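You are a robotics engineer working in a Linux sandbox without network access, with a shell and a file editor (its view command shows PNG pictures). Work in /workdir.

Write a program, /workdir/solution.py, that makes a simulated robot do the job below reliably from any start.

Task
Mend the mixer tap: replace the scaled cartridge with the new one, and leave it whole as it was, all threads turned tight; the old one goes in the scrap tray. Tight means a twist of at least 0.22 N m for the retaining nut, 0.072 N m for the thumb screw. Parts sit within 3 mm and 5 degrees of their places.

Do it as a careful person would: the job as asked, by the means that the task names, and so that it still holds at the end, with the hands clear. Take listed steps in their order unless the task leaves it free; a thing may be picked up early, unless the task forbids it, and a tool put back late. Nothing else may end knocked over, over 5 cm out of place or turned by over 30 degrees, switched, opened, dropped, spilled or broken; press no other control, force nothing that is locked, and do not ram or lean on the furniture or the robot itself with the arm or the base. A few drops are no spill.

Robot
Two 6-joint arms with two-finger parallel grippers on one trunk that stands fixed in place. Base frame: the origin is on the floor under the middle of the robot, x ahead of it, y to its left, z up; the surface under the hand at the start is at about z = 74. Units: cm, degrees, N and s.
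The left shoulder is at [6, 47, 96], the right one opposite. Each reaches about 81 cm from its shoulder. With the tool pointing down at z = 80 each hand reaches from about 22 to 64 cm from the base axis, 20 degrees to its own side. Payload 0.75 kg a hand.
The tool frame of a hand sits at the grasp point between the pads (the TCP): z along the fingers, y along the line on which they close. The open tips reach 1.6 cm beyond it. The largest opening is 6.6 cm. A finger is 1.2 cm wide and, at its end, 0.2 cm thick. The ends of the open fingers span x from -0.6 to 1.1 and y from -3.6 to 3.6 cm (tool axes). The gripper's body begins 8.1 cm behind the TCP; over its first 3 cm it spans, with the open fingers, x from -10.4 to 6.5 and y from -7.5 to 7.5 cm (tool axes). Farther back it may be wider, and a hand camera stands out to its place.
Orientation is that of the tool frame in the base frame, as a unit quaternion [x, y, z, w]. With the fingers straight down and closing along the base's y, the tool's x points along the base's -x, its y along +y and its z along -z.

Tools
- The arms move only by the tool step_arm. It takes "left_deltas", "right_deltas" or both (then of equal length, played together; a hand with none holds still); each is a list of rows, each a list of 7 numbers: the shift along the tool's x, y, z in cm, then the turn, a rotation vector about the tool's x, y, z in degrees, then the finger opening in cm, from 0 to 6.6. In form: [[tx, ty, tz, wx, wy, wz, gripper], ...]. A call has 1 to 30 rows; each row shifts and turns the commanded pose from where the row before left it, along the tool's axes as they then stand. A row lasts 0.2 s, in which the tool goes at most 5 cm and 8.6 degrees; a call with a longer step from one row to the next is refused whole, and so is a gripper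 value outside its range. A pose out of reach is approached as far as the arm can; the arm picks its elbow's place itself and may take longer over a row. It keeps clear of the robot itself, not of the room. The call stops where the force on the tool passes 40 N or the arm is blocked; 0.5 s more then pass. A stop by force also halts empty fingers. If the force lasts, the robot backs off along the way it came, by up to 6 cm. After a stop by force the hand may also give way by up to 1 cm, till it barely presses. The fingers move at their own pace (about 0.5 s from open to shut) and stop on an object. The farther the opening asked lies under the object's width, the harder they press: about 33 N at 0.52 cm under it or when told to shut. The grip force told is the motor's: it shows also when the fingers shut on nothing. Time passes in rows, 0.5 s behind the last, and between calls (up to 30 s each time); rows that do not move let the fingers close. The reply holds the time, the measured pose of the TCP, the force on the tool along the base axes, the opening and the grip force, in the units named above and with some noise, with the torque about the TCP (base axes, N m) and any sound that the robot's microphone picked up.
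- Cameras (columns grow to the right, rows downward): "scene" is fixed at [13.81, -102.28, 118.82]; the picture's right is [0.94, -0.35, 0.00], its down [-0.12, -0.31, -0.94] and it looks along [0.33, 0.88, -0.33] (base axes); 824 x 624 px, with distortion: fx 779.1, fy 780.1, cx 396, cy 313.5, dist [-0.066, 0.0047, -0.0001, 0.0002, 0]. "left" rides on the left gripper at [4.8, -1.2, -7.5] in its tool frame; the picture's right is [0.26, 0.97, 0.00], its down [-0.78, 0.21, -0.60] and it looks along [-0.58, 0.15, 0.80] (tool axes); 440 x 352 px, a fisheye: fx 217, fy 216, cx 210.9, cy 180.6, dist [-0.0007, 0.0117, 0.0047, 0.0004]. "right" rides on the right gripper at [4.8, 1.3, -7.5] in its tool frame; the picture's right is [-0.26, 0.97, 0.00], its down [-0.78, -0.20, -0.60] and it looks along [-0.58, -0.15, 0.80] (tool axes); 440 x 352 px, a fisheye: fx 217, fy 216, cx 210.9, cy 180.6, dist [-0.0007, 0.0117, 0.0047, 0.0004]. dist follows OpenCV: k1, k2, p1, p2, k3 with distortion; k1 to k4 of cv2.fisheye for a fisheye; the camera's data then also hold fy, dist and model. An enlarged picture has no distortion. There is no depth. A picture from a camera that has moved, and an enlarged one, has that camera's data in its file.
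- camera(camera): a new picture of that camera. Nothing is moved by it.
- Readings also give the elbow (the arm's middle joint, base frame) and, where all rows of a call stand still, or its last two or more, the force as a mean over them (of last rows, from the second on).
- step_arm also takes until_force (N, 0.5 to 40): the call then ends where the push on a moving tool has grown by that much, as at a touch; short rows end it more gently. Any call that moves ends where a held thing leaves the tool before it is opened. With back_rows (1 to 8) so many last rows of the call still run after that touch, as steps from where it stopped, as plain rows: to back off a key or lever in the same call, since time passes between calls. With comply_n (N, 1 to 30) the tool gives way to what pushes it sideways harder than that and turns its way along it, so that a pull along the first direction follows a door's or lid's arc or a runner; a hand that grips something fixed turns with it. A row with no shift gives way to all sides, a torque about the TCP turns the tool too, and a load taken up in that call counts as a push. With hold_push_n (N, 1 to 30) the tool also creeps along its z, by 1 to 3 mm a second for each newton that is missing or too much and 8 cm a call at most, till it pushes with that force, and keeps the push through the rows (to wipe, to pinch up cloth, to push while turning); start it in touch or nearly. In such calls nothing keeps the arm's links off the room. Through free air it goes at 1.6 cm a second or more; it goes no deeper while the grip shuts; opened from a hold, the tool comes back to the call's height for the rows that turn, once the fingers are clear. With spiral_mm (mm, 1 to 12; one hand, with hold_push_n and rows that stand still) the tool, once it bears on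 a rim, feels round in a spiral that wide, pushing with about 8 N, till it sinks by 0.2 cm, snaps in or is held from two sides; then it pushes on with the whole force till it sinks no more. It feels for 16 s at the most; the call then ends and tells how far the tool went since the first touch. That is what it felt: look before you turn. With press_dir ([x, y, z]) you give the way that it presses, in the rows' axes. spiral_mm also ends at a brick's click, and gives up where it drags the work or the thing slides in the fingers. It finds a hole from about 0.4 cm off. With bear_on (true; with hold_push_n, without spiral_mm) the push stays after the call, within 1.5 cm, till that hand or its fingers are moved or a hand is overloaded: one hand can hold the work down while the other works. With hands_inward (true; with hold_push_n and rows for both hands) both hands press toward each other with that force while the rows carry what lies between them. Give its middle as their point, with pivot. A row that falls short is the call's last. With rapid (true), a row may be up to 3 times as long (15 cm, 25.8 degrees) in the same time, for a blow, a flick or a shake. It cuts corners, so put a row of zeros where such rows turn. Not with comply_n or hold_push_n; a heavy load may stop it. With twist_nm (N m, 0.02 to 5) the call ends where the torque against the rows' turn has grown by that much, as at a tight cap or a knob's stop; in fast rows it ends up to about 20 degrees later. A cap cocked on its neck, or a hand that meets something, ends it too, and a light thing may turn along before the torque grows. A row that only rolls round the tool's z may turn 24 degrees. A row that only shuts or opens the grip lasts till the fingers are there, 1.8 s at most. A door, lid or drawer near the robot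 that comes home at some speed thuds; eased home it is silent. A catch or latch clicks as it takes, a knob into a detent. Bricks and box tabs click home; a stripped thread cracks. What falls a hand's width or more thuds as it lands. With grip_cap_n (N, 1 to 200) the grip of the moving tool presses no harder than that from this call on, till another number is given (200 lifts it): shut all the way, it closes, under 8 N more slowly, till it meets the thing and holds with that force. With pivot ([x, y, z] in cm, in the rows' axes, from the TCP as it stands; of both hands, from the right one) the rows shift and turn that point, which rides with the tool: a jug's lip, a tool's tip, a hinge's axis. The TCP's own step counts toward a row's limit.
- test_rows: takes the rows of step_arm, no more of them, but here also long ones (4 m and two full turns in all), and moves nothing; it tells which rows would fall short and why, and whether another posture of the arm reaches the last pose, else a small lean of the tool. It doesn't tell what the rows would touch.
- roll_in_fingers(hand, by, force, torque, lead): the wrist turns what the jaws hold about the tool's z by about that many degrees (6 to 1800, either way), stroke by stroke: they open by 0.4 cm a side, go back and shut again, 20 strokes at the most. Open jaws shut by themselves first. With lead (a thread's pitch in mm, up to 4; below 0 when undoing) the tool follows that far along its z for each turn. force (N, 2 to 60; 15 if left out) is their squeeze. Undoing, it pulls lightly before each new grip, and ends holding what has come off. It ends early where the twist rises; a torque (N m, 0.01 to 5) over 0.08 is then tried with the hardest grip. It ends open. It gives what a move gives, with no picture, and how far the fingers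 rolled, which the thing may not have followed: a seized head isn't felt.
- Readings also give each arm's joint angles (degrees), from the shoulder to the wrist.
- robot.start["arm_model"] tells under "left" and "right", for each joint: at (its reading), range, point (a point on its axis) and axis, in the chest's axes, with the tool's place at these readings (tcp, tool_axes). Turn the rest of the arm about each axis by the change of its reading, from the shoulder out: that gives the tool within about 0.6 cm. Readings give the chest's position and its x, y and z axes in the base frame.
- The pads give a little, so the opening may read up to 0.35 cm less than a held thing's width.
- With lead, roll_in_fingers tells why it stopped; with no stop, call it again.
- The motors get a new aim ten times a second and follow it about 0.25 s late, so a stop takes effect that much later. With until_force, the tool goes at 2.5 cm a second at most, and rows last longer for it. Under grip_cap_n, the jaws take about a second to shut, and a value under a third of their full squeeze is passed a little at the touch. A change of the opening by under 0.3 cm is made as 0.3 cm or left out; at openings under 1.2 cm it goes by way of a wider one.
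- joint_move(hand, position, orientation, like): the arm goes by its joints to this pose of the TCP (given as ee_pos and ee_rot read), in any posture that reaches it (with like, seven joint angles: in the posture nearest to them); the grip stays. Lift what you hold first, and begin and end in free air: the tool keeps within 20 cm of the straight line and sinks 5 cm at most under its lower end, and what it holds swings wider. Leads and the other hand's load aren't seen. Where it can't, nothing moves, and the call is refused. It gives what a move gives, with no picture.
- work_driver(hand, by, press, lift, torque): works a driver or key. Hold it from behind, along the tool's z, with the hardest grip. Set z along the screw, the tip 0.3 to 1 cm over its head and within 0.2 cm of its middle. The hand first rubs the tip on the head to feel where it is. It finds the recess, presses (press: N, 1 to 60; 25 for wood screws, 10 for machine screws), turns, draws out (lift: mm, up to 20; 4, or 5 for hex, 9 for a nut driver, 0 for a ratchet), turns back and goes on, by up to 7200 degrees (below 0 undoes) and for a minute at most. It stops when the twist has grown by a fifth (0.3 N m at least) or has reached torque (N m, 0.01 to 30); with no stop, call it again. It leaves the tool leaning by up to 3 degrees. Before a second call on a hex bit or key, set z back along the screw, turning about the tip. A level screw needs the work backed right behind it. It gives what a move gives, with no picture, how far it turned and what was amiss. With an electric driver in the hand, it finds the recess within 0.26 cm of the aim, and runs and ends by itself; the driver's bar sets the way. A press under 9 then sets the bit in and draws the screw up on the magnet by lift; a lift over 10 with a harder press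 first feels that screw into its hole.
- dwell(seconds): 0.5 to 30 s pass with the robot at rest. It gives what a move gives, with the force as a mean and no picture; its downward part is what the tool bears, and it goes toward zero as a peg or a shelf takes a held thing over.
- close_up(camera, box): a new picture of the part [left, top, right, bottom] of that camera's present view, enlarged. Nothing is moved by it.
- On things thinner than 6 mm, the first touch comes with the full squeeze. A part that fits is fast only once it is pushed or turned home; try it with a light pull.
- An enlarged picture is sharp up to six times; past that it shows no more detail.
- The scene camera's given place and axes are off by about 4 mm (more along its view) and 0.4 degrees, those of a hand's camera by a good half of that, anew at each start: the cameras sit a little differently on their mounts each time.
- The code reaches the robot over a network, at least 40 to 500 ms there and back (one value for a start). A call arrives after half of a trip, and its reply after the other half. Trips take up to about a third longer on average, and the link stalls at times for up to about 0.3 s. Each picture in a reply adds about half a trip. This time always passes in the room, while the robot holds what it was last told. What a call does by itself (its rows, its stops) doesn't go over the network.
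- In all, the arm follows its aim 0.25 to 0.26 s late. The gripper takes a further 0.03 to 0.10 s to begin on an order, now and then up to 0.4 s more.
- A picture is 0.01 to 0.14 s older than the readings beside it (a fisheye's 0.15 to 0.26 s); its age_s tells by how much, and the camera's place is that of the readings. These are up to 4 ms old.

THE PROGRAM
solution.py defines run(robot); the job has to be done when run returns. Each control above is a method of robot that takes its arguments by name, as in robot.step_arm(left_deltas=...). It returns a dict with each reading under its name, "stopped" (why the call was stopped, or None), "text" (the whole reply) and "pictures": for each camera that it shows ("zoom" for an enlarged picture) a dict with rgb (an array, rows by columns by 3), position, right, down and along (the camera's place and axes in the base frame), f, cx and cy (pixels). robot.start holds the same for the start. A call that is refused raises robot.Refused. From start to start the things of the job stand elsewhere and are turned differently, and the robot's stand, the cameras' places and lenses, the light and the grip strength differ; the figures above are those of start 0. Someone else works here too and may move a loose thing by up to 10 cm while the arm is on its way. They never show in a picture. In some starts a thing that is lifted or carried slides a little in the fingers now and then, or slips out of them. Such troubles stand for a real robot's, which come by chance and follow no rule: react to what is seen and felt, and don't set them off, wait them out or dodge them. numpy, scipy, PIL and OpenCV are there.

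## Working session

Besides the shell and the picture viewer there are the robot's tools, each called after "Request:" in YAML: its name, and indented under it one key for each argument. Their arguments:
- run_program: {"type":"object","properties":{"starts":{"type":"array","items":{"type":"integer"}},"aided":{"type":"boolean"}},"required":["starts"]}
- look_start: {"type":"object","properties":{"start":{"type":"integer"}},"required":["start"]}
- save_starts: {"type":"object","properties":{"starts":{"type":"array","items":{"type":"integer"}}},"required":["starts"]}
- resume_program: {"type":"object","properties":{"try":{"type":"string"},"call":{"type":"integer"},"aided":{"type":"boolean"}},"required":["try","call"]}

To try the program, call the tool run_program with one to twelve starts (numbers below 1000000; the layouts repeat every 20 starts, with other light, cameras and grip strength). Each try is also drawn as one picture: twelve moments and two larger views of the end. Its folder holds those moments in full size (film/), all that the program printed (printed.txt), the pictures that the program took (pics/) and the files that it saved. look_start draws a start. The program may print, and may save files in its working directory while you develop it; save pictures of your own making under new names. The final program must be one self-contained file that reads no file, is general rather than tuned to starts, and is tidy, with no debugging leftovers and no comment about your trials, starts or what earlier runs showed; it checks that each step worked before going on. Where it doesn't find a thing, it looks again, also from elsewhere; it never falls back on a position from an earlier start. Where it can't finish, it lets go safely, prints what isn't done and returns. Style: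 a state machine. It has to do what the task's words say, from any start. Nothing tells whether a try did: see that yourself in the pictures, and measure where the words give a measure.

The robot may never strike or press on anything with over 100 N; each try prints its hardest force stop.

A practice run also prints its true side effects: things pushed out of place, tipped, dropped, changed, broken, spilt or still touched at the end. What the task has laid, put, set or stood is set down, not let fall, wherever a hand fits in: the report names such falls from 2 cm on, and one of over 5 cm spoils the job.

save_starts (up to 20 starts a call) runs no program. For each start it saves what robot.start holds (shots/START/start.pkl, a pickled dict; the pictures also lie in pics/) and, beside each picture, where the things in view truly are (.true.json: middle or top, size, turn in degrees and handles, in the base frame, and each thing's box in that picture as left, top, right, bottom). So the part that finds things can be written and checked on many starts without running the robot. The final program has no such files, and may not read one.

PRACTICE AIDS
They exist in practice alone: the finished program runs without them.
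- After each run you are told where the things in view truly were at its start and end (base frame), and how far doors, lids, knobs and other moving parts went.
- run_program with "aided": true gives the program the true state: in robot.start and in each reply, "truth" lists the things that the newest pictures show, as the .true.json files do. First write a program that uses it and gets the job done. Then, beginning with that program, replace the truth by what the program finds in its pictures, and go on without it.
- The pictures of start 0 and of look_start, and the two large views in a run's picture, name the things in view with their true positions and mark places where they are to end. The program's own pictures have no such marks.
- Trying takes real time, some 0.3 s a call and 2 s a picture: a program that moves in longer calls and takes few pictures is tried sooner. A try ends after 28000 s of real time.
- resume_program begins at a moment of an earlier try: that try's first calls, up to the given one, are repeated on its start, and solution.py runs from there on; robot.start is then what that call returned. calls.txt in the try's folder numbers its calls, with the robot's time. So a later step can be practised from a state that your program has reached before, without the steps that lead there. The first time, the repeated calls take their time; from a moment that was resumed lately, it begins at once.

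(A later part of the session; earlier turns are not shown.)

```bash
cd /workdir/dev; sed -n 1,440p src/70_job.py
```

```text
# ---------------------------------------------------------------- the job

class Setback(Exception):
    """A step did not work."""


class Thread(NamedTuple):
    turns: int           # from where it catches to its seat
    pitch: float
    pace: float          # degrees a row for running it in
    snug: float          # rise of the twist that tells that it is home
    step: float          # degrees at a time for tightening it
    steps: int           # over so many of those the twist is read
    tight: float         # the mean twist that leaves it well over the one asked for

    @property
    def length(self):
        return self.turns * self.pitch


class Part(NamedTuple):
    seat: float          # height of its foot over the table when it is fitted
    depth: float         # how far it slides on from the first touch to its seat
    hold: float          # height of the TCP over its foot
    width: float         # opening of the fingers on it
    rolls: tuple = ()    # headings of the hand against its own; any, if none is given
    thread: Thread = None
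    press: float = 0     # opening of the fingertips that press it on, if it snaps on
    room: float = 1.6    # how much wider the fingers open to get round it
    righted: str = None  # what a fallen part becomes when it is turned up by a quarter turn or less


def fallen(hold, width, righted):
    return Part(0, 0, hold, width, (-90, 90), righted=righted)


FALLEN = {
    "old on its side": fallen(2.45, 2.3, None),
    "new on its side": fallen(2.45, 2.3, "new"),
    "lever on its back": fallen(2.3, 4.0, "lever on end"),
    "lever on end": fallen(2.7, 4.0, "lever"),
    "screw on its head": fallen(1.8, 1.45, "screw on its side"),
    "screw on its side": fallen(1.8, 1.45, "screw"),
    "screw aslant": fallen(1.9, 1.45, "screw"),
    "screw on its tip": fallen(2.8, 1.45, "screw"),
}
CARTRIDGE = Part(10.4, 3.0, 6.7, 0.95, (90, 0, 180, -90))
PARTS = FALLEN | {
    "old": CARTRIDGE,
    "new": CARTRIDGE,
    "nut": Part(12.5, 1.4, 1.9, 4.6, thread=Thread(3, 0.2, 5.5, 0.1, 2.5, 3, 0.4)),
    "dome": Part(12.4, 1.7, 1.9, 5.16, press=3.1),
    "lever": Part(15.2, 1.8, 2.0, 4.0, (90,)),
    "screw": Part(17.5, 1.0, 1.85, 1.45, thread=Thread(4, 0.075, 11, 0.06, 4.0, 8, 0.09), room=1.25),
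    "cover": Part(17.5, 0.9, 1.9, 2.3, press=0.6),
}
AS_FOUND = ["old", "nut", "dome", "lever", "screw", "cover"]
MENDED = ["new"] + AS_FOUND[1:]
HOLDER = 1.3
SEATED = np.array([0.02, 0.02, 0.03, 0.2, 0.2, 1.5])


def rests(part):
    """The names of the ways in which a part can come to rest."""
    return [name for name in PARTS if name.split()[0] == part]


class Cell:
    """The two arms among the things on the table: where they may go, and how they find, take and set down a thing."""
    HIGH = 102.0
    NEAREST = 27.5    # the table reaches well nearer to the robot than this
    SAG = np.array([0.3, 0.3, 0.3, 1.5, 1.5, 1.0])    # how differently the wrist may give when the hand leans

    def __init__(self, robot):
        self.belief = Belief()
        self.sight = Sight(self.belief)
        self.right, self.left = Arm(robot, self.belief, "right"), Arm(robot, self.belief, "left")
        self.stack = list(AS_FOUND)
        self.aside = {"new"}
        self.lean = 0       # of the hand in its present grip, toward its camera
        self.flaws = 0      # how many reasons there are not to fit the held part as it is held
        self.proud = 0.0    # how far the top part stands over its seat

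    def pose(self, name):
        return self.belief.pose(name)

    def held(self, arm):
        return next((name for name in self.sight.things if self.belief.parent[name] == arm.side), None)

    def found(self, part):
        return next((name for name in rests(part) if name in self.sight.things), None)

    def safe_height(self, arm, way, near=11):
        """How high the TCP has to be to pass over everything near the points of a way."""
        name, height = self.held(arm), TABLE_Z
        hang = 1.6 if name is None else apply(self.belief.local[name], SHAPES[name].corners)[:, 2].max() + (name == "screw")
        for other in self.sight.things - {name}:
            corners = apply(self.pose(other), SHAPES[other].corners)
            gaps = np.linalg.norm(corners[:, None, :2] - way, axis=-1).min(axis=1)
            height = max(height, *(corners[:, 2] + 1.5 + np.select([gaps < near, gaps < near + 4], [max(hang, 1.6), -5], -99)))
        return height

    def travel(self, arm, target):
        """Goes up, across with the hand upright, and down."""
        start = arm.pose
        way = np.linspace(start[:2, 3], target[:2, 3], 30)
        height = max(start[2, 3], target[2, 3], self.safe_height(arm, way, 20 if leans(start) or leans(target) else 11))
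        ends = [shift(z=height - pose[2, 3]) @ pose for pose in (start, target)]
        upright = [hand_at(pose[:3, 3], heading(pose @ DOWN)) if leans(pose) else pose for pose in ends]
        poses = [start]
        for pose in (ends[0], *upright, ends[1]):
            if norm(to_twist(invert(poses[-1]) @ pose) * [1, 1, 1, 0.2, 0.2, 0.2]) > 0.3:
                poses += arm.line(pose, poses[-1])
        arm.follow(poses[1:] + arm.line(target, poses[-1]), rest=1)
        self.belief.loosen(arm.side, self.SAG * leans(target))
        self.check_move(arm)

    def forget(self, name):
        """Keeps only the last place of a thing, so that it is looked for anew."""
        self.sight.things.discard(name)
        self.belief.put(name.split()[0], None, self.pose(name), np.zeros(6))

    def missing(self, name, what="is not where it was"):
        self.forget(name)
        return Setback(f"the {name} {what}")

    def check_move(self, arm):
        name = self.held(arm)
        if name and arm.width < PARTS[name].width - 0.45:
            raise self.missing(name, "left the fingers")
        if arm.stopped:
            raise Setback(f"the {arm.side} arm was stopped: {arm.stopped}")

    def confirm(self, arm, *names, also=()):
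        if not self.sight.look(arm, *names, also=also):
            raise self.missing(names[0])

    def back_off(self, arm):
        """Gets a hand straight up out of whatever it was doing."""
        if self.held(arm) is None:
            arm.grip(min(arm.OPEN, arm.width + 1.6))
        if arm.pose[2, 3] < self.HIGH - 4:
            arm.creep(0.6, 10)
            self.withdraw(arm, 6)

    def park(self, arm):
        arm.opening = arm.opening if self.held(arm) else arm.OPEN
        self.travel(arm, hand_at((30, 0.75 * arm.chain.shoulder[1], self.HIGH + 2), 0))

    def view_from(self, arm, point, height, roll, back=0.0):
        """Brings the camera over a point, with the TCP at that height if that is safe; an empty hand stands `back` from it."""
        arm.opening, back = (arm.opening, 0.0) if self.held(arm) else (arm.OPEN, back)
        pose = hand_at((*point[:2], height), roll) @ shift(x=0.2 * (height - point[2]) - 4 + back)
        self.travel(arm, shift(z=max(0.0, self.safe_height(arm, pose[None, :2, 3]) - height)) @ pose)

    def vantages(self, arm, ground, height):
        """Brings the camera over the origin of `ground`, and then over one place after another round it."""
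        for count, offset in enumerate([(0, 0), (-8, 8), (-8, -8), (6, 0), *ring(18, 6)]):
            spot = shift(*offset) @ ground
            if count == 0 or (spot[0, 3] > 20 and arm.lack(hand_at(spot[:3, 3] + (0, 0, 20), 0)) < 4):
                self.view_from(arm, spot[:3, 3], height, arm.bearing(spot) + (0, 70, -70)[count % 3])
                yield spot

    def hunt(self, arm, ground, name):
        if not any(self.sight.search(arm, arm.picture(), spot, 24, name) for spot in self.vantages(arm, ground, 100)):
            raise Setback(f"the {name} was not found")

    def last_place(self, name, level):
        return shift(*self.pose(name)[:2, 3], TABLE_Z + level) @ turn(z=heading(self.pose(name)))

    def find_tray(self, ground):
        """Finds the parts tray, the screw's holder in one of its corners, and what has been put aside in it."""
        arm, sight = self.right, self.sight
        known = self.aside & sight.things
        sight.things -= {"holder", *known}
        self.hunt(arm, ground, "tray")

        def trial(angle):
            sight.enter("holder", "tray", turn(z=angle) @ shift(8.5, 8.5, FLOOR), sight.STANDING * [0.2, 0.2, 1, 1, 1, 1])
            self.belief.attach("holder", None, np.zeros(6))
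            return sight.fit(arm, view, "holder")
        for swing in (60, -60, 0):
            view = sight.enlarge(arm, "tray")
            if sight.best([partial(trial, angle) for angle in (0, 90, 180, 270)], 0.55):
                break
            self.view_from(arm, self.pose("tray")[:3, 3], 94, arm.bearing(self.pose("tray")) + swing)
        else:
            raise self.missing("tray", "shows no holder")
        for name in sorted(self.aside):
            if name != "screw":
                sight.search(arm, view, self.pose("tray") @ shift(z=FLOOR), 17, name)
            elif name in known:
                sight.enter(name, "holder", shift(z=HOLDER), SEATED * 2)
                self.belief.attach(name, None, np.zeros(6))

    def lies_on(self, name, base):
        return np.all(np.abs(self.belief.pose(name, base)[:2, 3]) < SHAPES[base].corners[:, :2].max(axis=0))

    def find_part(self, arm, part):
        """Finds a part that has been moved or dropped, however it has come to rest."""
        if part in self.aside:
            self.find_tray(self.last_place("tray", 0))
            self.aside.remove(part)
            if self.found(part) and self.identify(arm, part):
                return
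        for spot in self.vantages(arm, self.last_place(part, FLOOR / 2), 94):
            view = self.sight.around(arm, spot[:3, 3], 10)
            if self.sight.search_part([(arm, view)], spot, 16, part) and self.identify(arm, part):
                return
        raise Setback(f"the {part} was not found")

    def identify(self, arm, part):
        """Makes out how a part rests, in pictures from two sides, and tells whether it is truly there."""
        name, looks = self.found(part), []
        place = self.last_place(name, FLOOR * any(self.lies_on(name, base) for base in ("tray", "scrap", "tap")))
        point, bearing = place[:3, 3], arm.bearing(place)
        self.forget(name)
        for swing in (-60, 60, 150, 0, -140):
            self.view_from(arm, point, 89, bearing + swing, 6)
            view = self.sight.around(arm, point, 2.5 + np.ptp(SHAPES[part].corners, axis=0).max())
            if looks and self.sight.search_part([(arm, view), *looks], shift(*point) @ turn(z=bearing + 180), 5, part):
                if part != "old" and self.found(part) == part and self.lies_on(part, "tray"):
                    self.aside.add(part)
                return True
            looks = [(self.sight.remember(arm), view)]
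        return False

    def find_seated(self, name, base, seat):
        """Looks whether a lost part has dropped onto the tap or the holder."""
        arm, part, angle = self.right, PARTS[name], heading(self.belief.pose(name, base))
        point = self.pose(base)[:3, 3] + (0, 0, seat)
        least = 0.75 if name in ("nut", "cover") else 0.58    # what lies under these two looks much like them

        def trial(height):
            self.sight.enter(name, base, shift(z=seat + height) @ turn(z=angle), [0.12, 0.12, 0.4, 3, 3, 8])
            return self.sight.fit(arm, view, name)
        for swing in (50, -50):
            self.view_from(arm, point, point[2] + part.depth + part.hold + 3, arm.bearing(self.pose(base)) + swing, 3)
            self.confirm(arm, base)
            view = self.sight.around(arm, point + (0, 0, part.hold - 1.5), 4 + 4 * (name == "lever"))
            heights = [self.belief.pose(name, base)[2, 3] - seat] if self.found(name) else np.arange(0, part.depth + 0.5, 0.7)
            if not self.sight.best([partial(trial, height) for height in heights], least):
                self.forget(name)
                return False
        return True

    # ------------------------------------------------------------ the tap

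    def seat(self, name):
        self.sight.enter(name, "tap", shift(z=PARTS[name].seat), SEATED)

    def top(self):
        """What can be seen at the top of the tap."""
        shown = self.stack[-1:] + ["lever"] * (self.stack[-1:] in (["screw"], ["cover"]))
        return shown + ["neck"] * (len(self.stack) < 2)

    def find_tap(self, first_view=None):
        arm, sight = self.right, self.sight
        ground = self.last_place("tap", 0) if first_view is None else shift(40, -10, TABLE_Z)
        sight.things -= {"tap", "neck", *self.stack}
        if first_view is None or not sight.search(arm, first_view, ground, 24, "plate"):
            self.hunt(arm, ground, "plate")
        self.view_from(arm, self.pose("plate")[:3, 3] + (0, 0, 18), self.HIGH - 1, arm.bearing(self.pose("plate")))
        view = sight.enlarge(arm, "plate", room=4)
        sight.search(arm, view, self.pose("plate"), 6, "plate")
        sight.things.remove("plate")
        plate = self.pose("plate")

        def trial(angle):
            sight.sighted(arm, "tap", plate @ turn(z=angle), 0.4)
            sight.enter("neck", "tap", shift(z=12.4), SEATED / 4)
            for name in self.stack:
                self.seat(name)
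            return sight.fit(arm, view, "tap") + (sight.fit(arm, view, "lever", 0.3) if "lever" in self.stack else 0.5)
        angles = (0, 90, 180, 270) if "lever" in self.stack else [90 * round(heading(invert(plate) @ ground) / 90)]
        if not sight.best([partial(trial, angle) for angle in angles], 1.2):
            raise Setback("the tap was not made out")

    def over_tap(self, height, swing):
        tap = self.pose("tap")
        return hand_at(tap[:3, 3] + (0, 0, height), self.right.bearing(tap) + swing)

    def calibrate(self):
        """Looks at the tap with the hand turned several ways, which tells the errors of the arm and its camera."""
        arm = self.right
        for height, swing in ((25, -40), (24, -130), (23, 130), (22.5, 40)):
            self.travel(arm, self.over_tap(height, swing))
            self.confirm(arm, "tap", self.top()[0], "right", also=self.top()[1:])
            self.sight.look(arm, *self.top())

    def sight_tap(self, arm):
        self.confirm(arm, "tap", self.top()[0], also=self.top()[1:])

    # ------------------------------------------------------------ taking and setting down

    def opening_for(self, name):
        return min(Arm.OPEN, PARTS[name].width + PARTS[name].room)

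    def grip_pose(self, name, roll, lean=None):
        """The tool's pose round a part; the pads' middle lies a little to the camera's side of the tool's axis."""
        lean = self.lean if lean is None else lean
        pads = hand_at(apply(self.pose(name), (0, 0, PARTS[name].hold - 1.2 + lean / 240)), roll) @ turn(y=-lean)
        return pads @ shift(-0.35 * (lean > 0 or name in FALLEN), 0, -1.2)

    def room(self, arm, pose, width, *ignored):
        """How much room the hand has in a pose, among the things and in its wrist, which can lean only sideways."""
        swing = abs(arm.wrist_turn(pose))
        wrist = min(4 - abs(swing - 95) / 10, 1 - arm.lack(pose)) if leans(pose) else 4 - 8 * (swing > arm.SWING + 1)
        return min(wrist, self.sight.clearance(apply(pose, hand_points(width)), *ignored))

    def can_right(self, name, in_hand):
        """Whether a fallen part that lies so in the hand can be turned up without leaning the hand too far."""
        righted = PARTS[name].righted
        return righted is not None and (in_hand @ SHAPES[name].rest @ invert(SHAPES[righted].rest))[2, 2] < -0.62

    def choose_grip(self, arm, name, wanted, leanings):
        """The hand's heading and lean for a grip: with room for the hand, upright if it may be, near the wanted heading."""
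        rolls = [heading(self.pose(name)) + roll for roll in PARTS[name].rolls] or wanted + np.arange(0, 360, 30)
        beneath = [name, "holder", "tap", "neck", *self.stack] if name in self.stack else [name, "holder"]
        options = []
        for roll, lean in ((roll, lean) for roll in rolls for lean in leanings):
            pose = self.grip_pose(name, roll, lean)
            room = self.room(arm, pose, self.opening_for(name), *beneath)
            gain = 300 * min(room, 1.0) + 550 * self.can_right(name, invert(pose) @ self.pose(name))
            options.append((gain - 300 * (lean > 0) - lean - abs(wrap(roll - wanted)), room, roll, lean))
        _, room, roll, lean = max(options)
        if room < -0.6:
            raise Setback(f"the hand has no room round the {name}")
        return roll, lean

    def approach(self, arm, name, wanted):
        """Brings the open fingers round a thing, looking at it on the way."""
        roll, self.lean = self.choose_grip(arm, name, wanted, [0] if name in self.stack else [0, 30, 48])
        arm.opening = self.opening_for(name)
        self.travel(arm, shift(z=3.5 + (name in self.stack)) @ self.grip_pose(name, roll))
        if name in self.stack:
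            self.sight_tap(arm)
            self.sight.look(arm, name)
        elif not (self.sight.orient if PARTS[name] is CARTRIDGE else self.sight.look)(arm, name):
            raise self.missing(name)
        roll, _ = self.choose_grip(arm, name, wanted if PARTS[name].rolls and not self.lean else roll, [self.lean])
        miss = arm.miss(arm.feasible(self.grip_pose(name, roll), 1.6), 1.6)
        if self.lean and norm(miss[3:]) > 45:
            self.travel(arm, shift(z=3.5) @ self.grip_pose(name, roll))
        if norm(miss[:2]) > 0.4 or abs(miss[5]) > 5 or self.lean:
            arm.go(shift(z=3 - self.lean / 48) @ self.grip_pose(name, roll), pace=1, rest=1)
            self.sight.look(arm, name)
        arm.go(shift(z=0.2) @ self.grip_pose(name, roll), pace=0.6)
        self.check_move(arm)

    def close_on(self, arm, name):
        """Centres the open fingers on a thing, and shuts them."""
        if not arm.settle(self.grip_pose(name, heading(arm.pose @ DOWN)), 1.6):
            raise Setback(f"the fingers do not get round the {name}")
        arm.grip(0)
        if abs(arm.width - PARTS[name].width) > 0.35:
            width = arm.width
            arm.grip(self.opening_for(name))
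            raise Setback(f"the fingers shut to {width} cm, which is not the {name}")

    def hold(self, arm, name):
        """Notes that a thing now rides between the fingers."""
        self.flaws = int(self.lean > 0 or name in FALLEN or self.pose(name)[2, 2] < 0.99)
        self.belief.attach(name, arm.side, np.zeros(6))
        self.belief.loosen(name, self.sight.in_fingers(name, [0.03, 0.15, 0.03, 0.4, 0.6, 2]))
        local = self.belief.local[name]
        pad = shift(z=PARTS[name].hold - 1.4)
        row = local[:3, :3][1] @ carry(pad)[:3] / 0.02
        self.belief.update(name, arm.side, np.outer(row, row), -row * (local @ pad)[1, 3] / 0.02)

    def sight_held(self, arm, name, also=()):
        self.check_move(arm)
        return self.sight.look(arm, name, also=also) or self.sight.look(arm, name)

    def pull(self, arm, name, force):
        """Takes hold of the gripped part and raises it a little, unless it is fast."""
        before = self.belief.snapshot()
        self.hold(arm, name)
        free = arm.creep(0.5, force, spin=-12 * bool(PARTS[name].press))
        if not free:
            self.belief.restore(before)
            arm.grip(0)
        return free

    def lift(self, arm, name, height):
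        arm.go(shift(z=height) @ arm.pose, pace=0.4, rest=1)
        self.sight_held(arm, name)

    def pick_up(self, arm, name, roll):
        self.approach(arm, name, roll)
        self.close_on(arm, name)
        if not self.pull(arm, name, 15):
            raise Setback(f"the {name} is stuck")
        self.aside.discard(name)
        self.lift(arm, name, 1.8 if name == "screw" else 1.2)

    def regard_as(self, arm, name, other):
        """Goes on with the held part under the name of another way to rest."""
        self.sight.enter(other, name, SHAPES[name].rest @ invert(SHAPES[other].rest), np.zeros(6))
        self.belief.attach(other, arm.side, np.zeros(6))
        self.sight.things.remove(name)
        return other

    def placing(self, name, pose):
        """The tool's pose that puts the held thing at `pose`."""
        return pose @ invert(self.belief.local[name])

    def upright(self, name, point, roll):
        """The pose of the held thing, standing at a point, in which the hand has that heading."""
        return shift(*point) @ turn(z=roll - heading(self.placing(name, np.eye(4)) @ DOWN))

    def set_down(self, arm, name, pose):
        tip = self.belief.local[name][2, 3]
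        self.travel(arm, self.placing(name, shift(z=2.5) @ pose))
        self.sight_held(arm, name)
        arm.go(self.placing(name, shift(z=0.7) @ pose), pace=0.5)
        arm.settle(self.placing(name, shift(z=0.5) @ pose), tip, 0.25)
        self.check_move(arm)
        if arm.creep(-1.8, 3, tip=tip):
            raise Setback(f"the {name} did not come to stand")
        self.belief.know(name, None, pose, [np.inf, np.inf, 0.08, np.inf, np.inf, np.inf])
        self.let_go(arm, name)
        self.belief.loosen(name, [0.05, 0.05, 1, 10, 10, 0.5])
        self.belief.know(name, None, shift(z=pose[2, 3] - self.pose(name)[2, 3]) @ shift(*self.pose(name)[:3, 3])
                         @ turn(z=heading(self.pose(name))), [np.inf, np.inf, 0.02, 0.05, 0.05, np.inf])
        self.withdraw(arm, 3.5)
        self.confirm(arm, name)

    def let_go(self, arm, name):
        self.belief.attach(name, None, np.full(6, 0.05))
        arm.grip(min(arm.OPEN, arm.width + PARTS[name].room))

    def withdraw(self, arm, height):
        arm.go(shift(z=height) @ arm.pose, pace=0.8, rest=1)

    def free_place(self, arm, name, points, roll, merit=lambda point: 0):
        """Among the points, where the held thing has room, and the hand now and for righting it, and `merit` is highest."""
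        def worth(place):
```

```bash
cd /workdir/dev; sed -n 441,870p src/70_job.py
```

```text
            pose = self.upright(name, *place)
            hand = self.placing(name, pose)
            room = min(self.room(arm, hand, arm.width + 1.6), self.sight.clearance(apply(pose, SHAPES[name].corners)))
            if PARTS[name].righted:
                room = min(room, self.room(arm, pose @ righting, arm.width + 1.6))
            return 30 * min(room, 1.2) + 4 * min(room, 3.5) + merit(place[0])
        righting = hand_at((0, 0, PARTS[name].hold - 1), -90) @ turn(y=-48) @ shift(z=-1.2)
        sideways = arm.bearing(shift(*np.mean(points, axis=0))) + np.array([-110, -80, 80, 110])
        return max(((point, roll) for roll in (sideways if self.lean or PARTS[name].righted else [roll]) for point in points),
                   key=worth)

    def put_in(self, arm, name, tray):
        """Stands the held part on a free spot in a tray, and tells the name that it goes by."""
        name = self.regard_as(arm, name, "screw on its tip") if name == "screw" else name
        roll = -90 if tray == "tray" else arm.bearing(self.pose(tray))
        self.view_from(arm, self.pose(tray)[:3, 3], 92, roll)
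        self.sight_held(arm, name)
        self.confirm(arm, tray)
        x, y, _ = SHAPES[tray].corners.max(axis=0) - 3.5
        points = apply(self.pose(tray), [(x * i / 6, y * j / 6, FLOOR) for i in range(-6, 7) for j in range(-6, 7)])
        place = self.free_place(arm, name, points, roll, lambda point: -0.1 * norm(point - self.pose("tap")[:3, 3]))
        self.set_down(arm, name, self.upright(name, *place))
        return name

    # ------------------------------------------------------------ fitting and threads

    def mount(self, arm, name, base, seat, roll, rest):
        """Lowers the held part onto the axis of `base` until it is `rest` cm over its seat."""
        part = PARTS[name]
        beneath = self.top() if base == "tap" else [base]
        over_stem = base == "tap" and name in ("nut", "dome")
        clear = CARTRIDGE.seat + SHAPES["new"].corners[:, 2].max() - seat if over_stem else part.depth
        spin = heading(invert(self.pose(base)) @ self.upright(name, (0, 0, 0), roll))
        if part.rolls:
            spin = wrap(heading(self.belief.pose("new", base)), 90) if name == "lever" else 180 * round(spin / 180)

        def tool(height):
            return self.placing(name, self.pose(base) @ shift(z=seat + height) @ turn(z=spin))

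        def height():
            return self.belief.pose(name, base)[2, 3] - seat

        def check_held(*also):
            if not self.sight_held(arm, name, also):
                self.flaws += 1
                raise Setback(f"the {name} sits askew in the fingers")
        self.travel(arm, shift(*3.5 * turn(z=heading(tool(0) @ DOWN))[:3, 0]) @ tool(clear + 2.5))
        check_held()
        self.confirm(arm, *(["tap", beneath[0]] if base == "tap" else beneath))
        self.sight.look(arm, *beneath)
        arm.go(tool(clear + 1.5), pace=1, rest=1)
        check_held()
        arm.go(tool(clear + 0.8), pace=0.5)
        if over_stem:
            arm.settle(tool(clear + 0.5), 1.6, 0.12)
            arm.go(tool(part.depth + 0.8), pace=0.4, rest=1)
            check_held(*beneath)
        tip = self.belief.local[name][2, 3] + (name == "screw")
        home = rest + min(0.35, (part.depth - rest) / 2)
        for attempt, offset in enumerate([(0, 0), *ring(0.08, 4), *ring(0.16, 6)]):
            aim = shift(*offset) @ tool(0)
            arm.settle(shift(z=(height() if attempt else part.depth) + 0.3) @ aim, tip, 0.04)
            if norm(arm.miss(shift(z=height()) @ aim, tip)[:2]) > 0.3:
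                break
            if arm.creep(max(rest, part.depth - 0.7) - height() - 0.1, 5, aim, tip):
                if height() > rest + 0.9:
                    arm.go(shift(z=rest + 0.6 - height()) @ arm.pose, pace=0.3)
                arm.creep(rest - height() - 0.5, 5, tip=tip)
            self.check_move(arm)
            if height() < home:
                return
        self.flaws += 1
        raise Setback(f"the {name} does not go on")

    def regrip(self, arm, name, last_joint):
        """Lets go of a threaded part, swings the last joint back above it, and grips it again."""
        self.belief.local[name] = shift(z=PARTS[name].seat + np.clip(self.proud, 0, PARTS[name].thread.length))
        arm.grip(self.opening_for(name))
        arm.nudge(shift(z=1.2) @ self.grip_pose(name, heading(arm.pose @ DOWN)), 1.6)
        arm.roll(last_joint - arm.joints[5])
        self.check_move(arm)
        self.belief.loosen("tap", [0.04, 0.04, 0, 0, 0, 0.3])
        self.sight.look(arm, "tap", name)
        self.close_on(arm, name)

    def stroke(self, arm, name, angle, **options):
        before = arm.joints[5]
        arm.roll(np.clip(before + angle, -arm.SWING, arm.SWING) - before, **options)
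        self.proud -= PARTS[name].thread.pitch * (arm.joints[5] - before) / 360

    def unscrew(self, arm, name):
        """Undoes the gripped part, stroke by stroke, until a light pull lifts it."""
        thread = PARTS[name].thread
        for _ in range(2 * thread.turns + 2):
            self.stroke(arm, name, -360)
            self.check_move(arm)
            if self.proud > thread.length + thread.pitch / 8:
                self.belief.local[name] = shift(z=PARTS[name].seat + thread.length)
                self.belief.loosen(name, [0.03, 0.03, 0.1, 0.5, 0.5, 0])
                if self.pull(arm, name, 6):
                    return
            self.regrip(arm, name, arm.SWING)
        raise Setback(f"the {name} does not come off")

    def screw_in(self, arm, name):
        """Runs the gripped part down its thread, stroke by stroke, and tightens it."""
        thread = PARTS[name].thread
        for _ in range(2 * thread.turns + 6):
            arm.send([[0, 0, 0.12, 0, 0, 0]])
            angle = 360 * self.proud / thread.pitch + 30 if self.proud > 0 else 120
            self.stroke(arm, name, angle, step=thread.pace, twist_nm=thread.snug)
            if self.proud < thread.pitch / 12 and self.tighten(arm, name):
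                return
            self.regrip(arm, name, -arm.SWING)
        raise Setback(f"the {name} does not get tight")

    def tighten(self, arm, name):
        """Turns a part on in small steps, reading the twist at rest after each, and tells whether it got tight."""
        thread, twists = PARTS[name].thread, []
        self.regrip(arm, name, min(arm.joints[5], 100))
        for count in range(1, 17):
            arm.send([[0, 0, 0, 0, 0, thread.step], np.zeros(6), np.zeros(6)])
            twists.append(arm.torque[2])
            if count >= thread.steps and np.mean(twists[-thread.steps:]) > thread.tight:
                return True
            if count > 8 and np.mean(twists[-4:]) < 0.5 * thread.tight:
                break
        return False

    def press_home(self, arm, name):
        """Presses a part on from above with the fingertips, until it is heard to snap."""
        top = self.pose(name)[:3, 3] + (0, 0, SHAPES[name].corners[:, 2].max() + 1.6)
        touch = hand_at(top, heading(arm.pose @ DOWN)) @ shift(x=-0.35)
        arm.go(shift(z=1.2) @ touch, pace=0.8)
        arm.settle(shift(z=0.9) @ touch, 1.6, 0.25)
        arm.grip(PARTS[name].press)
        if arm.width > PARTS[name].press + 0.3:
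            raise Setback(f"the fingertips catch the {name}")
        arm.settle(shift(z=0.7) @ touch, 1.6, 0.08)
        if arm.creep(-1.6, 4, touch, 1.6):
            raise Setback(f"the fingertips do not meet the {name}")
        for force in (12, 20, 26, 31):
            arm.press(force)
            if arm.heard.rfind("snap") > arm.heard.rfind("pop"):
                return
        raise Setback(f"the {name} does not snap on")

    def inspect(self, arm, name):
        """Checks, from other sides too if need be, that the last part sits in its place."""
        for swing in (50, -50, None):
            if self.sight.look(arm, name, also=["new"] * (name in ("nut", "dome"))):
                return
            if swing:
                self.travel(arm, self.over_tap(PARTS[name].seat + PARTS[name].hold + 4.5, swing))
                self.sight.look(arm, "tap")
        self.stack.pop()
        raise self.missing(name, "is not in its place")

    def lever_angle(self, arm):
        """Measures how far the lever, which has some play on its stem, is turned from the spout."""
        self.belief.loosen("lever", [0, 0, 0, 0, 0, 3])
        self.travel(arm, hand_at(self.pose("tap")[:3, 3] + (0, 0, 23), heading(self.pose("tap")) + 90))
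        self.confirm(arm, "tap", "lever")
        if not self.sight.look(arm, "lever"):
            raise Setback("the lever was not made out")
        return heading(self.belief.pose("lever", "tap"))


class Job:
    """The state machine: each state does one step, checks it, and names the next."""
    PATIENCE = 20

    def __init__(self, robot):
        self.cell = Cell(robot)
        self.calibrated = self.scrapped = self.loose = False
        self.setbacks = 0

    def run(self):
        state = self.survey
        while state:
            state = self.attempt(state)

    def attempt(self, state):
        try:
            return state()
        except Setback as setback:
            print(f"{state.__name__}: {setback}")
            self.setbacks += 1
            return self.recover

    def recover(self):
        cell = self.cell
        for arm in (cell.right, cell.left):
            cell.back_off(arm)
        return self.resume

    def resume(self):
        """Finds what has gone missing, and goes on from where things stand."""
        cell = self.cell
        if self.setbacks > self.PATIENCE:
            return self.give_up
        if "tap" not in cell.sight.things:
            cell.park(cell.left)
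            cell.find_tap()
        if not self.calibrated:
            return self.calibrate
        if not {"tray", "holder", "scrap"} <= cell.sight.things:
            return self.survey_trays
        if self.lost():
            return self.retrieve
        if cell.held(cell.left):
            return self.scrap
        if cell.held(cell.right) in rests("old"):
            return self.hand_over
        if cell.held(cell.right):
            return self.put_aside if cell.flaws or "old" in cell.stack else self.fit
        if self.fallen():
            return self.stand_up
        if self.loose:
            return self.fasten
        if cell.proud or "old" in cell.stack:
            return self.take_off
        return self.take_over if not self.scrapped else self.straighten if cell.stack == MENDED else self.fetch

    def lost(self):
        return [part for part in MENDED + ["old"] * (not self.scrapped) if not self.cell.found(part)]

    def fallen(self):
        return [name for name, part in FALLEN.items() if part.righted and name in self.cell.sight.things]

    def arm_for(self, name):
        """The arm that is to go for a part, with the other one out of its way."""
        cell = self.cell
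        left = name in rests("old") and cell.left.lack(hand_at((*cell.pose(name)[:2, 3], 84), 0)) < 2.5
        cell.park(cell.right if left else cell.left)
        return cell.left if left else cell.right

    def retrieve(self):
        cell, part = self.cell, self.lost()[0]
        cell.park(cell.left)
        next_up = (MENDED if self.scrapped else AS_FOUND)[len(cell.stack):][:1]
        if [part] == next_up and cell.lies_on(part, "tap") and cell.find_seated(part, "tap", PARTS[part].seat):
            cell.stack.append(part)
            cell.proud = max(0.01, cell.belief.pose(part, "tap")[2, 3] - PARTS[part].seat)
        elif part == "screw" and cell.find_seated(part, "holder", HOLDER):
            cell.belief.attach(part, None, np.zeros(6))
            cell.aside.add(part)
        else:
            cell.find_part(self.arm_for(part), part)
            self.scrapped |= part == "old" and cell.lies_on(cell.found(part), "scrap")
            cell.park(cell.left)
        return self.resume

    def stand_up(self):
        """Takes a fallen part with the hand leaning, so that leaning the other way turns it up.

        Where the hand has no room to lean, it only moves the part to a place where it has.
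        """
        cell, arm, name = self.cell, self.cell.right, self.fallen()[0]
        self.setbacks += 1
        cell.pick_up(arm, name, heading(cell.pose(name)) - 90)
        if cell.can_right(name, cell.belief.local[name]):
            cell.regard_as(arm, name, PARTS[name].righted)
        return self.put_aside

    def survey(self):
        cell, arm = self.cell, self.cell.right
        cell.belief.put("tray", None, shift(40, -42, TABLE_Z) @ turn(z=-90), np.ones(6))
        cell.belief.put("new", "tray", np.eye(4), np.ones(6))
        cell.belief.put("scrap", None, shift(38, 20, TABLE_Z), np.ones(6))
        cell.belief.put("tap", None, shift(40, -10, TABLE_Z), np.ones(6))
        cell.sight.search(arm, arm.lens, cell.pose("tray"), 22, "tray")
        cell.park(cell.left)
        cell.find_tap(arm.lens)
        return self.calibrate

    def calibrate(self):
        self.cell.calibrate()
        self.calibrated = True
        return self.survey_trays

    def survey_trays(self):
        cell = self.cell
        if "scrap" not in cell.sight.things:
            cell.hunt(cell.left, cell.last_place("scrap", 0), "scrap")
            cell.park(cell.left)
        if not {"tray", "holder"} <= cell.sight.things:
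            cell.find_tray(cell.last_place("tray", 0))
        return self.resume

    def take_off(self):
        cell, arm = self.cell, self.cell.right
        name, part = cell.stack[-1], PARTS[cell.stack[-1]]
        cell.approach(arm, name, arm.bearing(cell.pose("tap")) - arm.SWING + 8 if part.thread else heading(cell.pose("tap")) + 90)
        cell.close_on(arm, name)
        if part.thread and cell.proud < part.thread.length + 0.4:
            cell.unscrew(arm, name)
        elif not cell.pull(arm, name, 15):
            raise Setback(f"the {name} does not come off")
        cell.stack.pop()
        cell.proud = 0.0
        cell.lift(arm, name, part.depth + 0.7)
        return self.resume

    def put_aside(self):
        cell, arm = self.cell, self.cell.right
        name = cell.held(arm)
        if name == "screw" and cell.flaws < 2:
            _, roll = cell.free_place(arm, name, [cell.pose("holder")[:3, 3] + (0, 0, HOLDER + 1)], -90)
            cell.mount(arm, name, "holder", HOLDER, roll, 0.0)
            cell.let_go(arm, name)
            cell.aside.add(name)
            cell.withdraw(arm, 3)
            cell.confirm(arm, name)
        elif cell.put_in(arm, name, "tray") in FALLEN:
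            cell.identify(arm, name.split()[0])
        else:
            cell.aside.add(name)
        return self.resume

    def hand_over(self):
        """The right arm cannot reach the scrap tray: it sets the old cartridge down where the left one can take it."""
        cell, arm = self.cell, self.cell.right
        name = cell.held(arm)
        points = [np.array([x, y, TABLE_Z]) for x in np.arange(cell.NEAREST, 52) for y in range(-12, 12)
                  if arm.lack(hand_at((x, y, 84), 0)) < 0]

        def merit(point):
            return 0.3 * min(point[0], 33) - 3 * max(0, cell.left.lack(hand_at(point + (0, 0, 10), 0)))
        cell.set_down(arm, name, cell.upright(name, *cell.free_place(arm, name, points, cell.left.bearing(shift(35, 0)), merit)))
        return self.take_over

    def take_over(self):
        cell, name = self.cell, self.cell.found("old")
        arm, place = self.arm_for(name), cell.pose(name)
        self.setbacks += arm is cell.right
        cell.view_from(arm, place[:3, 3] + (0, 0, 6), 90, arm.bearing(place))
        cell.sight.look(arm, "tap", arm.side)
        cell.pick_up(arm, name, arm.bearing(place))
        return self.resume

    def scrap(self):
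        cell, arm = self.cell, self.cell.left
        cell.put_in(arm, cell.held(arm), "scrap")
        self.scrapped = True
        cell.park(arm)
        return self.resume

    def fetch(self):
        cell, arm = self.cell, self.cell.right
        name = MENDED[len(cell.stack)]
        cell.pick_up(arm, name, 0 if PARTS[name].rolls else -90)
        return self.resume

    def fit(self):
        cell, arm = self.cell, self.cell.right
        name, tap = cell.held(arm), cell.pose("tap")
        part = PARTS[name]
        roll = arm.bearing(tap) if part.thread else heading(tap) + 90
        arm.heard = ""
        cell.mount(arm, name, "tap", part.seat, roll, part.thread.length if part.thread else 0.15 * bool(part.press))
        cell.belief.attach(name, "tap", np.zeros(6))
        cell.stack.append(name)
        cell.proud, self.loose = part.thread.length if part.thread else 0.0, True
        return self.fasten

    def fasten(self):
        cell, arm = self.cell, self.cell.right
        name = cell.stack[-1]
        part = PARTS[name]
        cell.seat(name)
        if arm.opening > 0:
            cell.approach(arm, name, arm.bearing(cell.pose("tap")))
            cell.close_on(arm, name)
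        if part.thread:
            cell.screw_in(arm, name)
        arm.grip(cell.opening_for(name))
        if part.press:
            cell.press_home(arm, name)
        cell.proud, self.loose = 0.0, False
        cell.withdraw(arm, 1.5 if part.press else 3.5)
        arm.grip(cell.opening_for(name))
        cell.inspect(arm, name)
        return self.resume

    def straighten(self):
        cell, arm = self.cell, self.cell.right
        for _ in range(3):
            angle = cell.lever_angle(arm)
            if abs(angle) < 2.5:
                return self.finish
            cell.approach(arm, "lever", heading(arm.pose @ DOWN))
            cell.close_on(arm, "lever")
            arm.roll(angle, 2)
            arm.grip(cell.opening_for("lever"))
            cell.belief.local["lever"] = cell.belief.local["lever"] @ turn(z=-angle)
            cell.withdraw(arm, 3.5)
        if abs(cell.lever_angle(arm)) > 4:
            raise Setback("the lever does not stay in line with the spout")
        return self.finish

    def finish(self):
        for arm in (self.cell.right, self.cell.left):
            self.cell.park(arm)

    def give_up(self):
        """Sets down what the hands hold, gets them clear, and tells what is left to do."""
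        cell = self.cell
        for arm, place in ((cell.right, "tray"), (cell.left, "scrap")):
            with contextlib.suppress(Setback):
                cell.back_off(arm)
                if cell.held(arm):
                    cell.put_in(arm, cell.held(arm), place)
            with contextlib.suppress(Setback):
                cell.park(arm)
        done = [name for name in cell.stack[:len(cell.stack) - (self.loose or cell.proud > 0)] if "old" not in cell.stack]
        print("Not done:", *["the old cartridge is not in the scrap tray;"] * (not self.scrapped),
              "not fitted:", ", ".join(name for name in MENDED if name not in done))


def run(robot):
    Job(robot).run()
```

```bash
cd /workdir/dev; cat tail.py; cat exp4.py; cat plan.py; cat mk.sh; cat sel.sh; cat ev.py; cat ds.py
```

```text
# ---- dev instrumentation
import traceback, functools, gc, resource
L = None; LIMIT = 2600
def say(*a): print(f'[{L.n} {L.t:.0f}s]', *a, *([time.strftime('%X')] if str(a[0]).startswith(('==', 'EXC')) else []), file=L.out, flush=True)
_fits = []
_Fit0 = Fit.__init__
def _Fit1(s, *a): _Fit0(s, *a); _fits.append(s)
Fit.__init__ = _Fit1
_fit0 = Sight.fit
def _fit1(s, arm, view, name, *a):
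    _fits.clear(); r = _fit0(s, arm, view, name, *a)
    f = _fits[-1] if len(_fits) > 1 and _fits[-1].share > _fits[0].share + .03 else _fits[0]
    say('   fit', name, 'OK' if r else 'FAIL', 'n', f.count, 'share', *['%.2f' % g.share for g in _fits], 'sur %.1f' % f.surprise, f.twist)
    if not hasattr(view, 'tag'):
        view.tag = f'{L.n:03d}_{name}'; view.fits = {}
    if name not in view.fits or view.fits[name].share <= f.share: view.fits[name] = f
    cv2.imwrite(view.tag + '.jpg', overlay(view, view.fits.values(), 1), [1, 85])
    _fits.clear()
    return r
Sight.fit = _fit1
_pic0 = Arm.picture
def _pic1(s, *a):
    gc.collect(); v = _pic0(s, *a)
    open(f'{L.n:03d}.pkl', 'wb').write(dumps(dict(view=v, belief=s.belief, width=s.width, side=s.side, things=set(J.cell.sight.things), truth=L.truth)))
    return v
Arm.picture = _pic1
def _view_get(s): return {k: v for k, v in s.__dict__.items() if k not in ('log', 'light', 'fits', 'tag', 'blurred')}
View.__getstate__ = _view_get
NAMES = dict(old='scaled cartridge', new='new cartridge', nut='retaining nut', dome='dome shroud', lever='mixer lever', screw='thumb screw', cover='screw cover')
def status(a):
    return f'p{a.pose[:3, 3]} F{a.force} Tz {a.torque[2]} q6 {a.joints[5]:.1f} w {a.width} {a.squeeze} {a.stopped or ""} ' + ' '.join(l for l in L.last['text'].split('\n') if 'heard' in l)
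def trace(cls, name, after=None, before=False):
    f = getattr(cls, name)
    @functools.wraps(f)
    def g(s, *a, **k):
        short = [x.side if isinstance(x, Arm) else round(x, 2) if isinstance(x, float) else x for x in a if not isinstance(x, (np.ndarray, View, list))]
        if before: say(name, *short)
        r = f(s, *a, **k)
        if after: say(' ', name, *short, '->', *after(s, a, r))
        return r
    setattr(cls, name, g)
for n in ('approach', 'mount', 'set_down', 'unscrew', 'screw_in', 'tighten', 'hunt', 'find_tray', 'find_tap', 'calibrate', 'identify', 'find_seated', 'regard_as'): trace(Cell, n, before=True)
trace(Arm, 'settle', lambda s, a, r: [r, s.miss(a[0], a[1] if len(a) > 1 else 0), 'elbow %.0f' % s.joints[2]])
trace(Arm, 'creep', lambda s, a, r: [r, status(s)])
trace(Cell, 'choose_grip', lambda s, a, r: [r, 'wt %.0f' % a[0].wrist_turn(s.grip_pose(a[1], *r)), 'room %.1f' % s.room(a[0], s.grip_pose(a[1], *r), s.opening_for(a[1]), a[1])])
trace(Cell, 'free_place', lambda s, a, r: [r])
trace(Cell, 'identify', lambda s, a, r: [r and (s.found(a[1]), s.pose(s.found(a[1]))[:3, 3], round(heading(s.pose(s.found(a[1])))), round(np.degrees(np.arccos(min(1, (s.pose(s.found(a[1])) @ SHAPES[s.found(a[1])].rest)[2, 2]))))), {k: v for k, v in L.truth.get(NAMES[a[1]], {}).items() if k in ('centre', 'yaw', 'tilt')}])
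trace(Arm, 'press', lambda s, a, r: [status(s)])
trace(Cell, 'lever_angle', lambda s, a, r: [r, 'truth', L.truth.get('mixer lever', {}).get('yaw'), L.truth.get('mixer body', {}).get('yaw')])
trace(Arm, 'roll', lambda s, a, r: [status(s)])
trace(Cell, 'close_on', lambda s, a, r: [status(a[0])])
trace(Cell, 'lift', lambda s, a, r: [to_twist(s.belief.local[a[1]] @ DOWN)[:3], s.belief.local[a[1]][:3, 2]])
_look0 = Sight.look
def _look1(s, arm, *names, **k):
    r = _look0(s, arm, *names, **k); n = names[0]; t = L.fresh.get(NAMES.get(n.split()[0]))
    if t: P = s.belief.pose(n); say('   truth', n, t['centre'], t['foot_top_z'], 'yaw', t['yaw'], 'tilt', t['tilt'], '| belief', P[:3, 3], 'yaw %.0f tilt %.1f' % (heading(P), np.degrees(np.arccos(min(1, P[2, 2])))))
    return r
Sight.look = _look1
def drive(job, state):
    try:
        while state:
            say('== STATE', state.__name__, job.cell.stack, resource.getrusage(0).ru_maxrss // 1024, 'MB')
            open(f'state_{L.n:03d}_{state.__name__}.bin', 'wb').write(dumps((L.n, L.truth, job, state.__name__)))
            state = job.attempt(state)
            if L.t > LIMIT: print('dev time limit'); break
    except Exception as e:
        say('EXC', traceback.format_exc()); print('EXC at', L.n, repr(e))
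    print('end', L.n, job.cell.stack); say('== END')
_sb = Setback.__init__
def _sb1(s, *a): _sb(s, *a); say('!! SETBACK', *a, '| truth', {k: (t['centre'], t['yaw'], t['tilt']) for k, t in L.truth.items() if 'centre' in t and 'tilt' in t})
Setback.__init__ = _sb1
_send0 = Arm.send
def _send1(s, rows, **k):
    _send0(s, rows, **k)
    if 'heard' in L.last['text'] or s.stopped: say('  **', s.side, status(s))
    elif len(rows) == 3 and rows[0][5] and not np.any(rows[1]): say('  probe', status(s))
Arm.send = _send1
Job.PATIENCE = 12
def begin(robot):
    global L, J
    L = Link(robot); L.out = open('log.txt', 'w')
    if STATE:
        L.n, tr, J, name = loads(open(STATE, 'rb').read(), L); L.truth = {**tr, **L.truth}; return getattr(J, name)
    J = Job(L); return J.survey
def run(robot):
    state = begin(robot); drive(J, state)
# deliberate drops: start -> ([(part, state, where, nth, fraction)], stop at stack length / None)
import os

CTX = []; COUNT = {}; NOW = [None]
def _ctx(cls, name):
    f = getattr(cls, name)
    @functools.wraps(f)
    def g(s, *a, **k):
        key = (s.held(a[0]), NOW[0], name); COUNT[key] = COUNT.get(key, 0) + 1
        CTX.append((*key, COUNT[key]))
        try: return f(s, *a, **k)
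        finally: CTX.pop()
    setattr(cls, name, g)
for n in ('lift', 'travel'): _ctx(Cell, n)
_send2 = Arm.send
def _send3(s, rows, **k):
    hit = next((p for p in PLAN if CTX and p[:4] == CTX[-1]), None)
    if hit is None: return _send2(s, rows, **k)
    PLAN.remove(hit); n = max(1, min(int(hit[4] * len(rows)), len(rows) - 1, 24)); w = min(6.6, s.width + 1.0)
    rr = [[*map(float, r), 0.] for r in rows[:n]] + [[*map(float, r), w] for r in rows[n:n + 2]] + [[0.] * 6 + [w]] * 2 + [[0.] * 7] * 2
    s.take(L.step_arm(**{s.side + '_deltas': rr})); s.take(L.step_arm(**{s.side + '_deltas': [[0.] * 7]})); s.stopped = 'dropped on purpose'; say('** DROP', hit, status(s))
Arm.send = _send3
_att = Job.attempt; ABANDON = set(); LIMIT = 3200
_lost, _fallen = Job.lost, Job.fallen
Job.lost = lambda s: [p for p in _lost(s) if p not in ABANDON]
Job.fallen = lambda s: [p for p in _fallen(s) if p.split()[0] not in ABANDON]
def _att1(s, state):
    NOW[0] = state.__name__
    if state.__name__ == 'resume' and not s.cell.held(s.cell.right) and not s.cell.held(s.cell.left):
        open_ = s.lost() + s.fallen()
        if not open_: s.setbacks = 0
        elif s.setbacks > 6:
            p = open_[0].split()[0]; ABANDON.add(p); s.setbacks = 0; say('!! ABANDON', p); s.scrapped |= p == 'old'
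    if STOP and not PLAN and eval(STOP, dict(state=state.__name__, stack=s.cell.stack, job=s)): say('STOP'); return None
    return _att(s, state)
Job.attempt = _att1
def early_new(job):
    cell = job.cell; arm = cell.right; NOW[0] = 'early'
    try:
        cell.pick_up(arm, 'new', 0); cell.travel(arm, cell.over_tap(29, 0))
    except Setback as e: print(e); return job.recover
def run(robot):
    global PLAN, STOP
    state = begin(robot); k = int(os.getcwd().split('start')[-1]); PLAN, STOP = PLANS.get(k, ([], None)); PLAN = list(PLAN)
    if STATE: PLAN = [p for p in PLAN if p in globals().get('KEEP', [])]
    for a in ('lean', 'flaws'): J.cell.__dict__.setdefault(a, 0)
    if any(p[1] == 'early' for p in PLAN):
        while state.__name__ != 'take_off': state = J.attempt(state)
        state = early_new(J)
    drive(J, state)
def until(n): return f"state == 'take_off' and len(stack) <= {n} and not job.cell.proud"
def drops(**k): return [(p, 'hand_over' if p == 'old' else 'early' if p == 'new' else 'put_aside', 'travel', 1, f) for p, f in k.items()], "job.scrapped"
PLANS = {
 61: drops(screw=.4, lever=.6, dome=.5, nut=.3, old=.5),
 62: drops(screw=.7, lever=.4, dome=.3, nut=.6, old=.3),
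 63: drops(screw=.9, lever=.7, dome=.7, nut=.8, old=.7),
 66: drops(lever=.5, dome=.4, nut=.5, old=.4),
 69: drops(new=.75, cover=.5, lever=.8, nut=.4, old=.2),
 71: drops(cover=.6, screw=.5, lever=.55, dome=.6, old=.6),
 72: drops(cover=.4, screw=.3, lever=.45, nut=.7, old=.45),
 73: drops(new=.85, screw=.6, lever=.35, dome=.45, old=.35),
 74: drops(cover=.8, screw=.8, dome=.8, nut=.45, old=.55),
 75: drops(new=.55, lever=.65, dome=.55, nut=.55, old=.25),
 76: drops(cover=.2, screw=.45, lever=.25, dome=.2, nut=.2),
 77: drops(new=.95, screw=.55, lever=.9, nut=.35, old=.8),
}
#!/bin/bash
cd /workdir/dev; cat tail.py plan.py exp4.py > /tmp/t.py; cd /workdir; python3 dev/build.py /tmp/t.py "$@"
sel () 
{ 
    awk -v a=$2 -v b=$3 '{n=substr($1,2)+0} n>=a&&n<=b' $1 | cut -c1-${4:-220}
}
exec(open('off.py').read())
import json,time
cv2.setNumThreads(1)
DS=sum((json.load(open(f)) for f in sorted(glob.glob('ds_*.json'))),[])
def centre(name,pose):
    s=SHAPES[name]; w=getattr(s,'whole',s); c=(w.corners.max(0)+w.corners.min(0))/2
    return apply(pose@s.rest,c)
def setup(o):
    D=load(f"{o['run']}/{o['n']:03d}.pkl"); B=D['belief']; s=Sight(B); s.things=set(D['things'])
    A=Standpoint(D['side'],D['side']+' eye',D['width']); looks=[(A,D['view'])]
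    if o['kind']=='ident' and o['prev']: looks.append((Standpoint('past','past eye',D['width']),load(f"{o['run']}/{o['prev']:03d}.pkl")['view']))
    if o['kind']=='hunt': ground,reach=shift(*o['spot'][:2],74.2),16
    else:
        g=shift(*o['spot'][:2],74); 
        on=any(b in B.local and np.all(np.abs((invert(B.pose(b))@g)[:2,3])<SHAPES[b].corners[:,:2].max(0)) for b in('tray','scrap','tap'))
        ground,reach=g@shift(z=.4*on)@turn(z=200),5
    return s,looks,ground,reach
def run(o,keep=None):
    s,looks,ground,reach=setup(o); res=[]; best0=s.best
    def best(trials,least):
        def w(t):
            def g():
                r=t(); name=t.args[0]; P=s.belief.pose(name); res.append((float(r),name,norm((centre(name,P)-o['centre'])[:2]),norm((centre(name,t.args[1])-o['centre'])[:2]),P,np.degrees(np.arccos(np.clip((P@SHAPES[name].rest)[2,2],-1,1))))); return r
            return g
        return best0([w(t) for t in trials],least)
    s.best=best; t0=time.time(); ok=s.search_part(looks,ground,reach,o['part'])
    good=lambda r: r[2]<2.2 and abs(r[5]-o['tilt'])<20
    T=max([r for r in res if good(r)],default=None,key=lambda r:r[0]); F=max([r for r in res if not good(r)],default=None,key=lambda r:r[0])
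    f=lambda r: '-' if r is None else '%.2f %s d%.1f t%.0f'%(r[0],r[1][len(o['part']):].strip(),r[2],r[5])
    top=max(res,key=lambda r:r[0]) if res else None
    verdict='none' if not ok else 'OK' if good(top) else 'near' if top[2]<3.5 else 'FALSE'
    print(f"{o['run'][9:]}/{o['n']} {o['kind']} {o['part']} t{o['tilt']} {'' if o['vis'] else 'unseen'} {verdict:5s} true: {f(T)} | other: {f(F)} | {len(res)} {time.time()-t0:.0f}s",flush=True)
    return verdict,s,looks,res
def pick(kind,parts,vis=True,per=3):
    seen={}; out=[]
    for o in DS:
        if o['kind']==kind and o['part'] in parts and o['vis']==vis and 73<o['centre'][2]<78.5 and (kind=='hunt' or o['prev']) and not (o['part']=='dome' and o['centre'][2]>77):
            k=(o['run'],o['part'],tuple(o['centre'])); seen[k]=seen.get(k,0)+1
            if seen[k]<=per: out.append(o)
    return out
if __name__=='__main__' and len(sys.argv)>2:
    from collections import Counter
    print(Counter(run(o)[0] for o in pick(sys.argv[1],sys.argv[2].split(','),*(eval(a) for a in sys.argv[3:]))))
exec(open('off.py').read())
import re,json
NAMES = dict(old='scaled cartridge', new='new cartridge', nut='retaining nut', dome='dome shroud', lever='mixer lever', screw='thumb screw', cover='screw cover')
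out=[]
for d in sorted(glob.glob(f'/workdir/runs/{sys.argv[1]}_start*')):
    run=d.split('/')[-1]; L=[(int(l[1:].split()[0]),l.split('] ',1)[1].rstrip()) for l in open(d+'/log.txt') if l.startswith('[')]
    part=None; spans=[]; cur=None
    for n,l in L:
        m=re.match(r'!! SETBACK the (\w+)',l)
        if m and m.group(1) in NAMES: part=m.group(1)
        if l.startswith('== STATE'):
            if cur: spans.append((*cur,n)); cur=None
            if 'retrieve' in l: cur=('hunt',part,n)
        elif l.startswith('identify'):
            if cur: spans.append((*cur,n))
            part=l.split()[2]; cur=('ident',part,n)
        elif l.startswith('  identify'):
            spans.append((*cur,n)); cur=('hunt',part,n)
    seen={}
    for kind,part,a,b in spans:
        prev=None
        for n in range(a+1,b+1):
            if not os.path.exists(f'{d}/{n:03d}.pkl'): continue
            D=load(f'{run}/{n:03d}.pkl'); v=D['view']; B=D['belief']; t=D['truth'].get(NAMES[part])
            if not t or any(x.split()[0]==part for x in D['things']): continue
            eye=B.pose(D['side']+' eye'); c=np.array(t['centre']); px=v.project(apply(invert(eye),c))
            vis=bool(v.inside(px,25)) and not any(SHAPES[o].hides(apply(invert(B.pose(o)),c[None]+(0,0,.3)),apply(invert(B.pose(o)),eye[:3,3]),0)[0] for o in D['things'])
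            if kind=='hunt' and abs(eye[2,3]-101.5)>3: continue
            mid=v.pose  # ground point at the middle of the picture
            ray=eye[:3,:3]@np.r_[(v.size/2-v.centre)/v.focus,1]; spot=eye[:3,3]+ray*(75.2-eye[2,3])/ray[2]
            out.append(dict(run=run,n=n,kind=kind,part=part,prev=prev,centre=t['centre'],tilt=t['tilt'],yaw=t['yaw'],vis=vis,spot=spot.round(1).tolist())); prev=n
json.dump(out,open(f'ds_{sys.argv[1]}.json','w'))
from collections import Counter
print(Counter((o['kind'],o['part'],o['vis']) for o in out))
```

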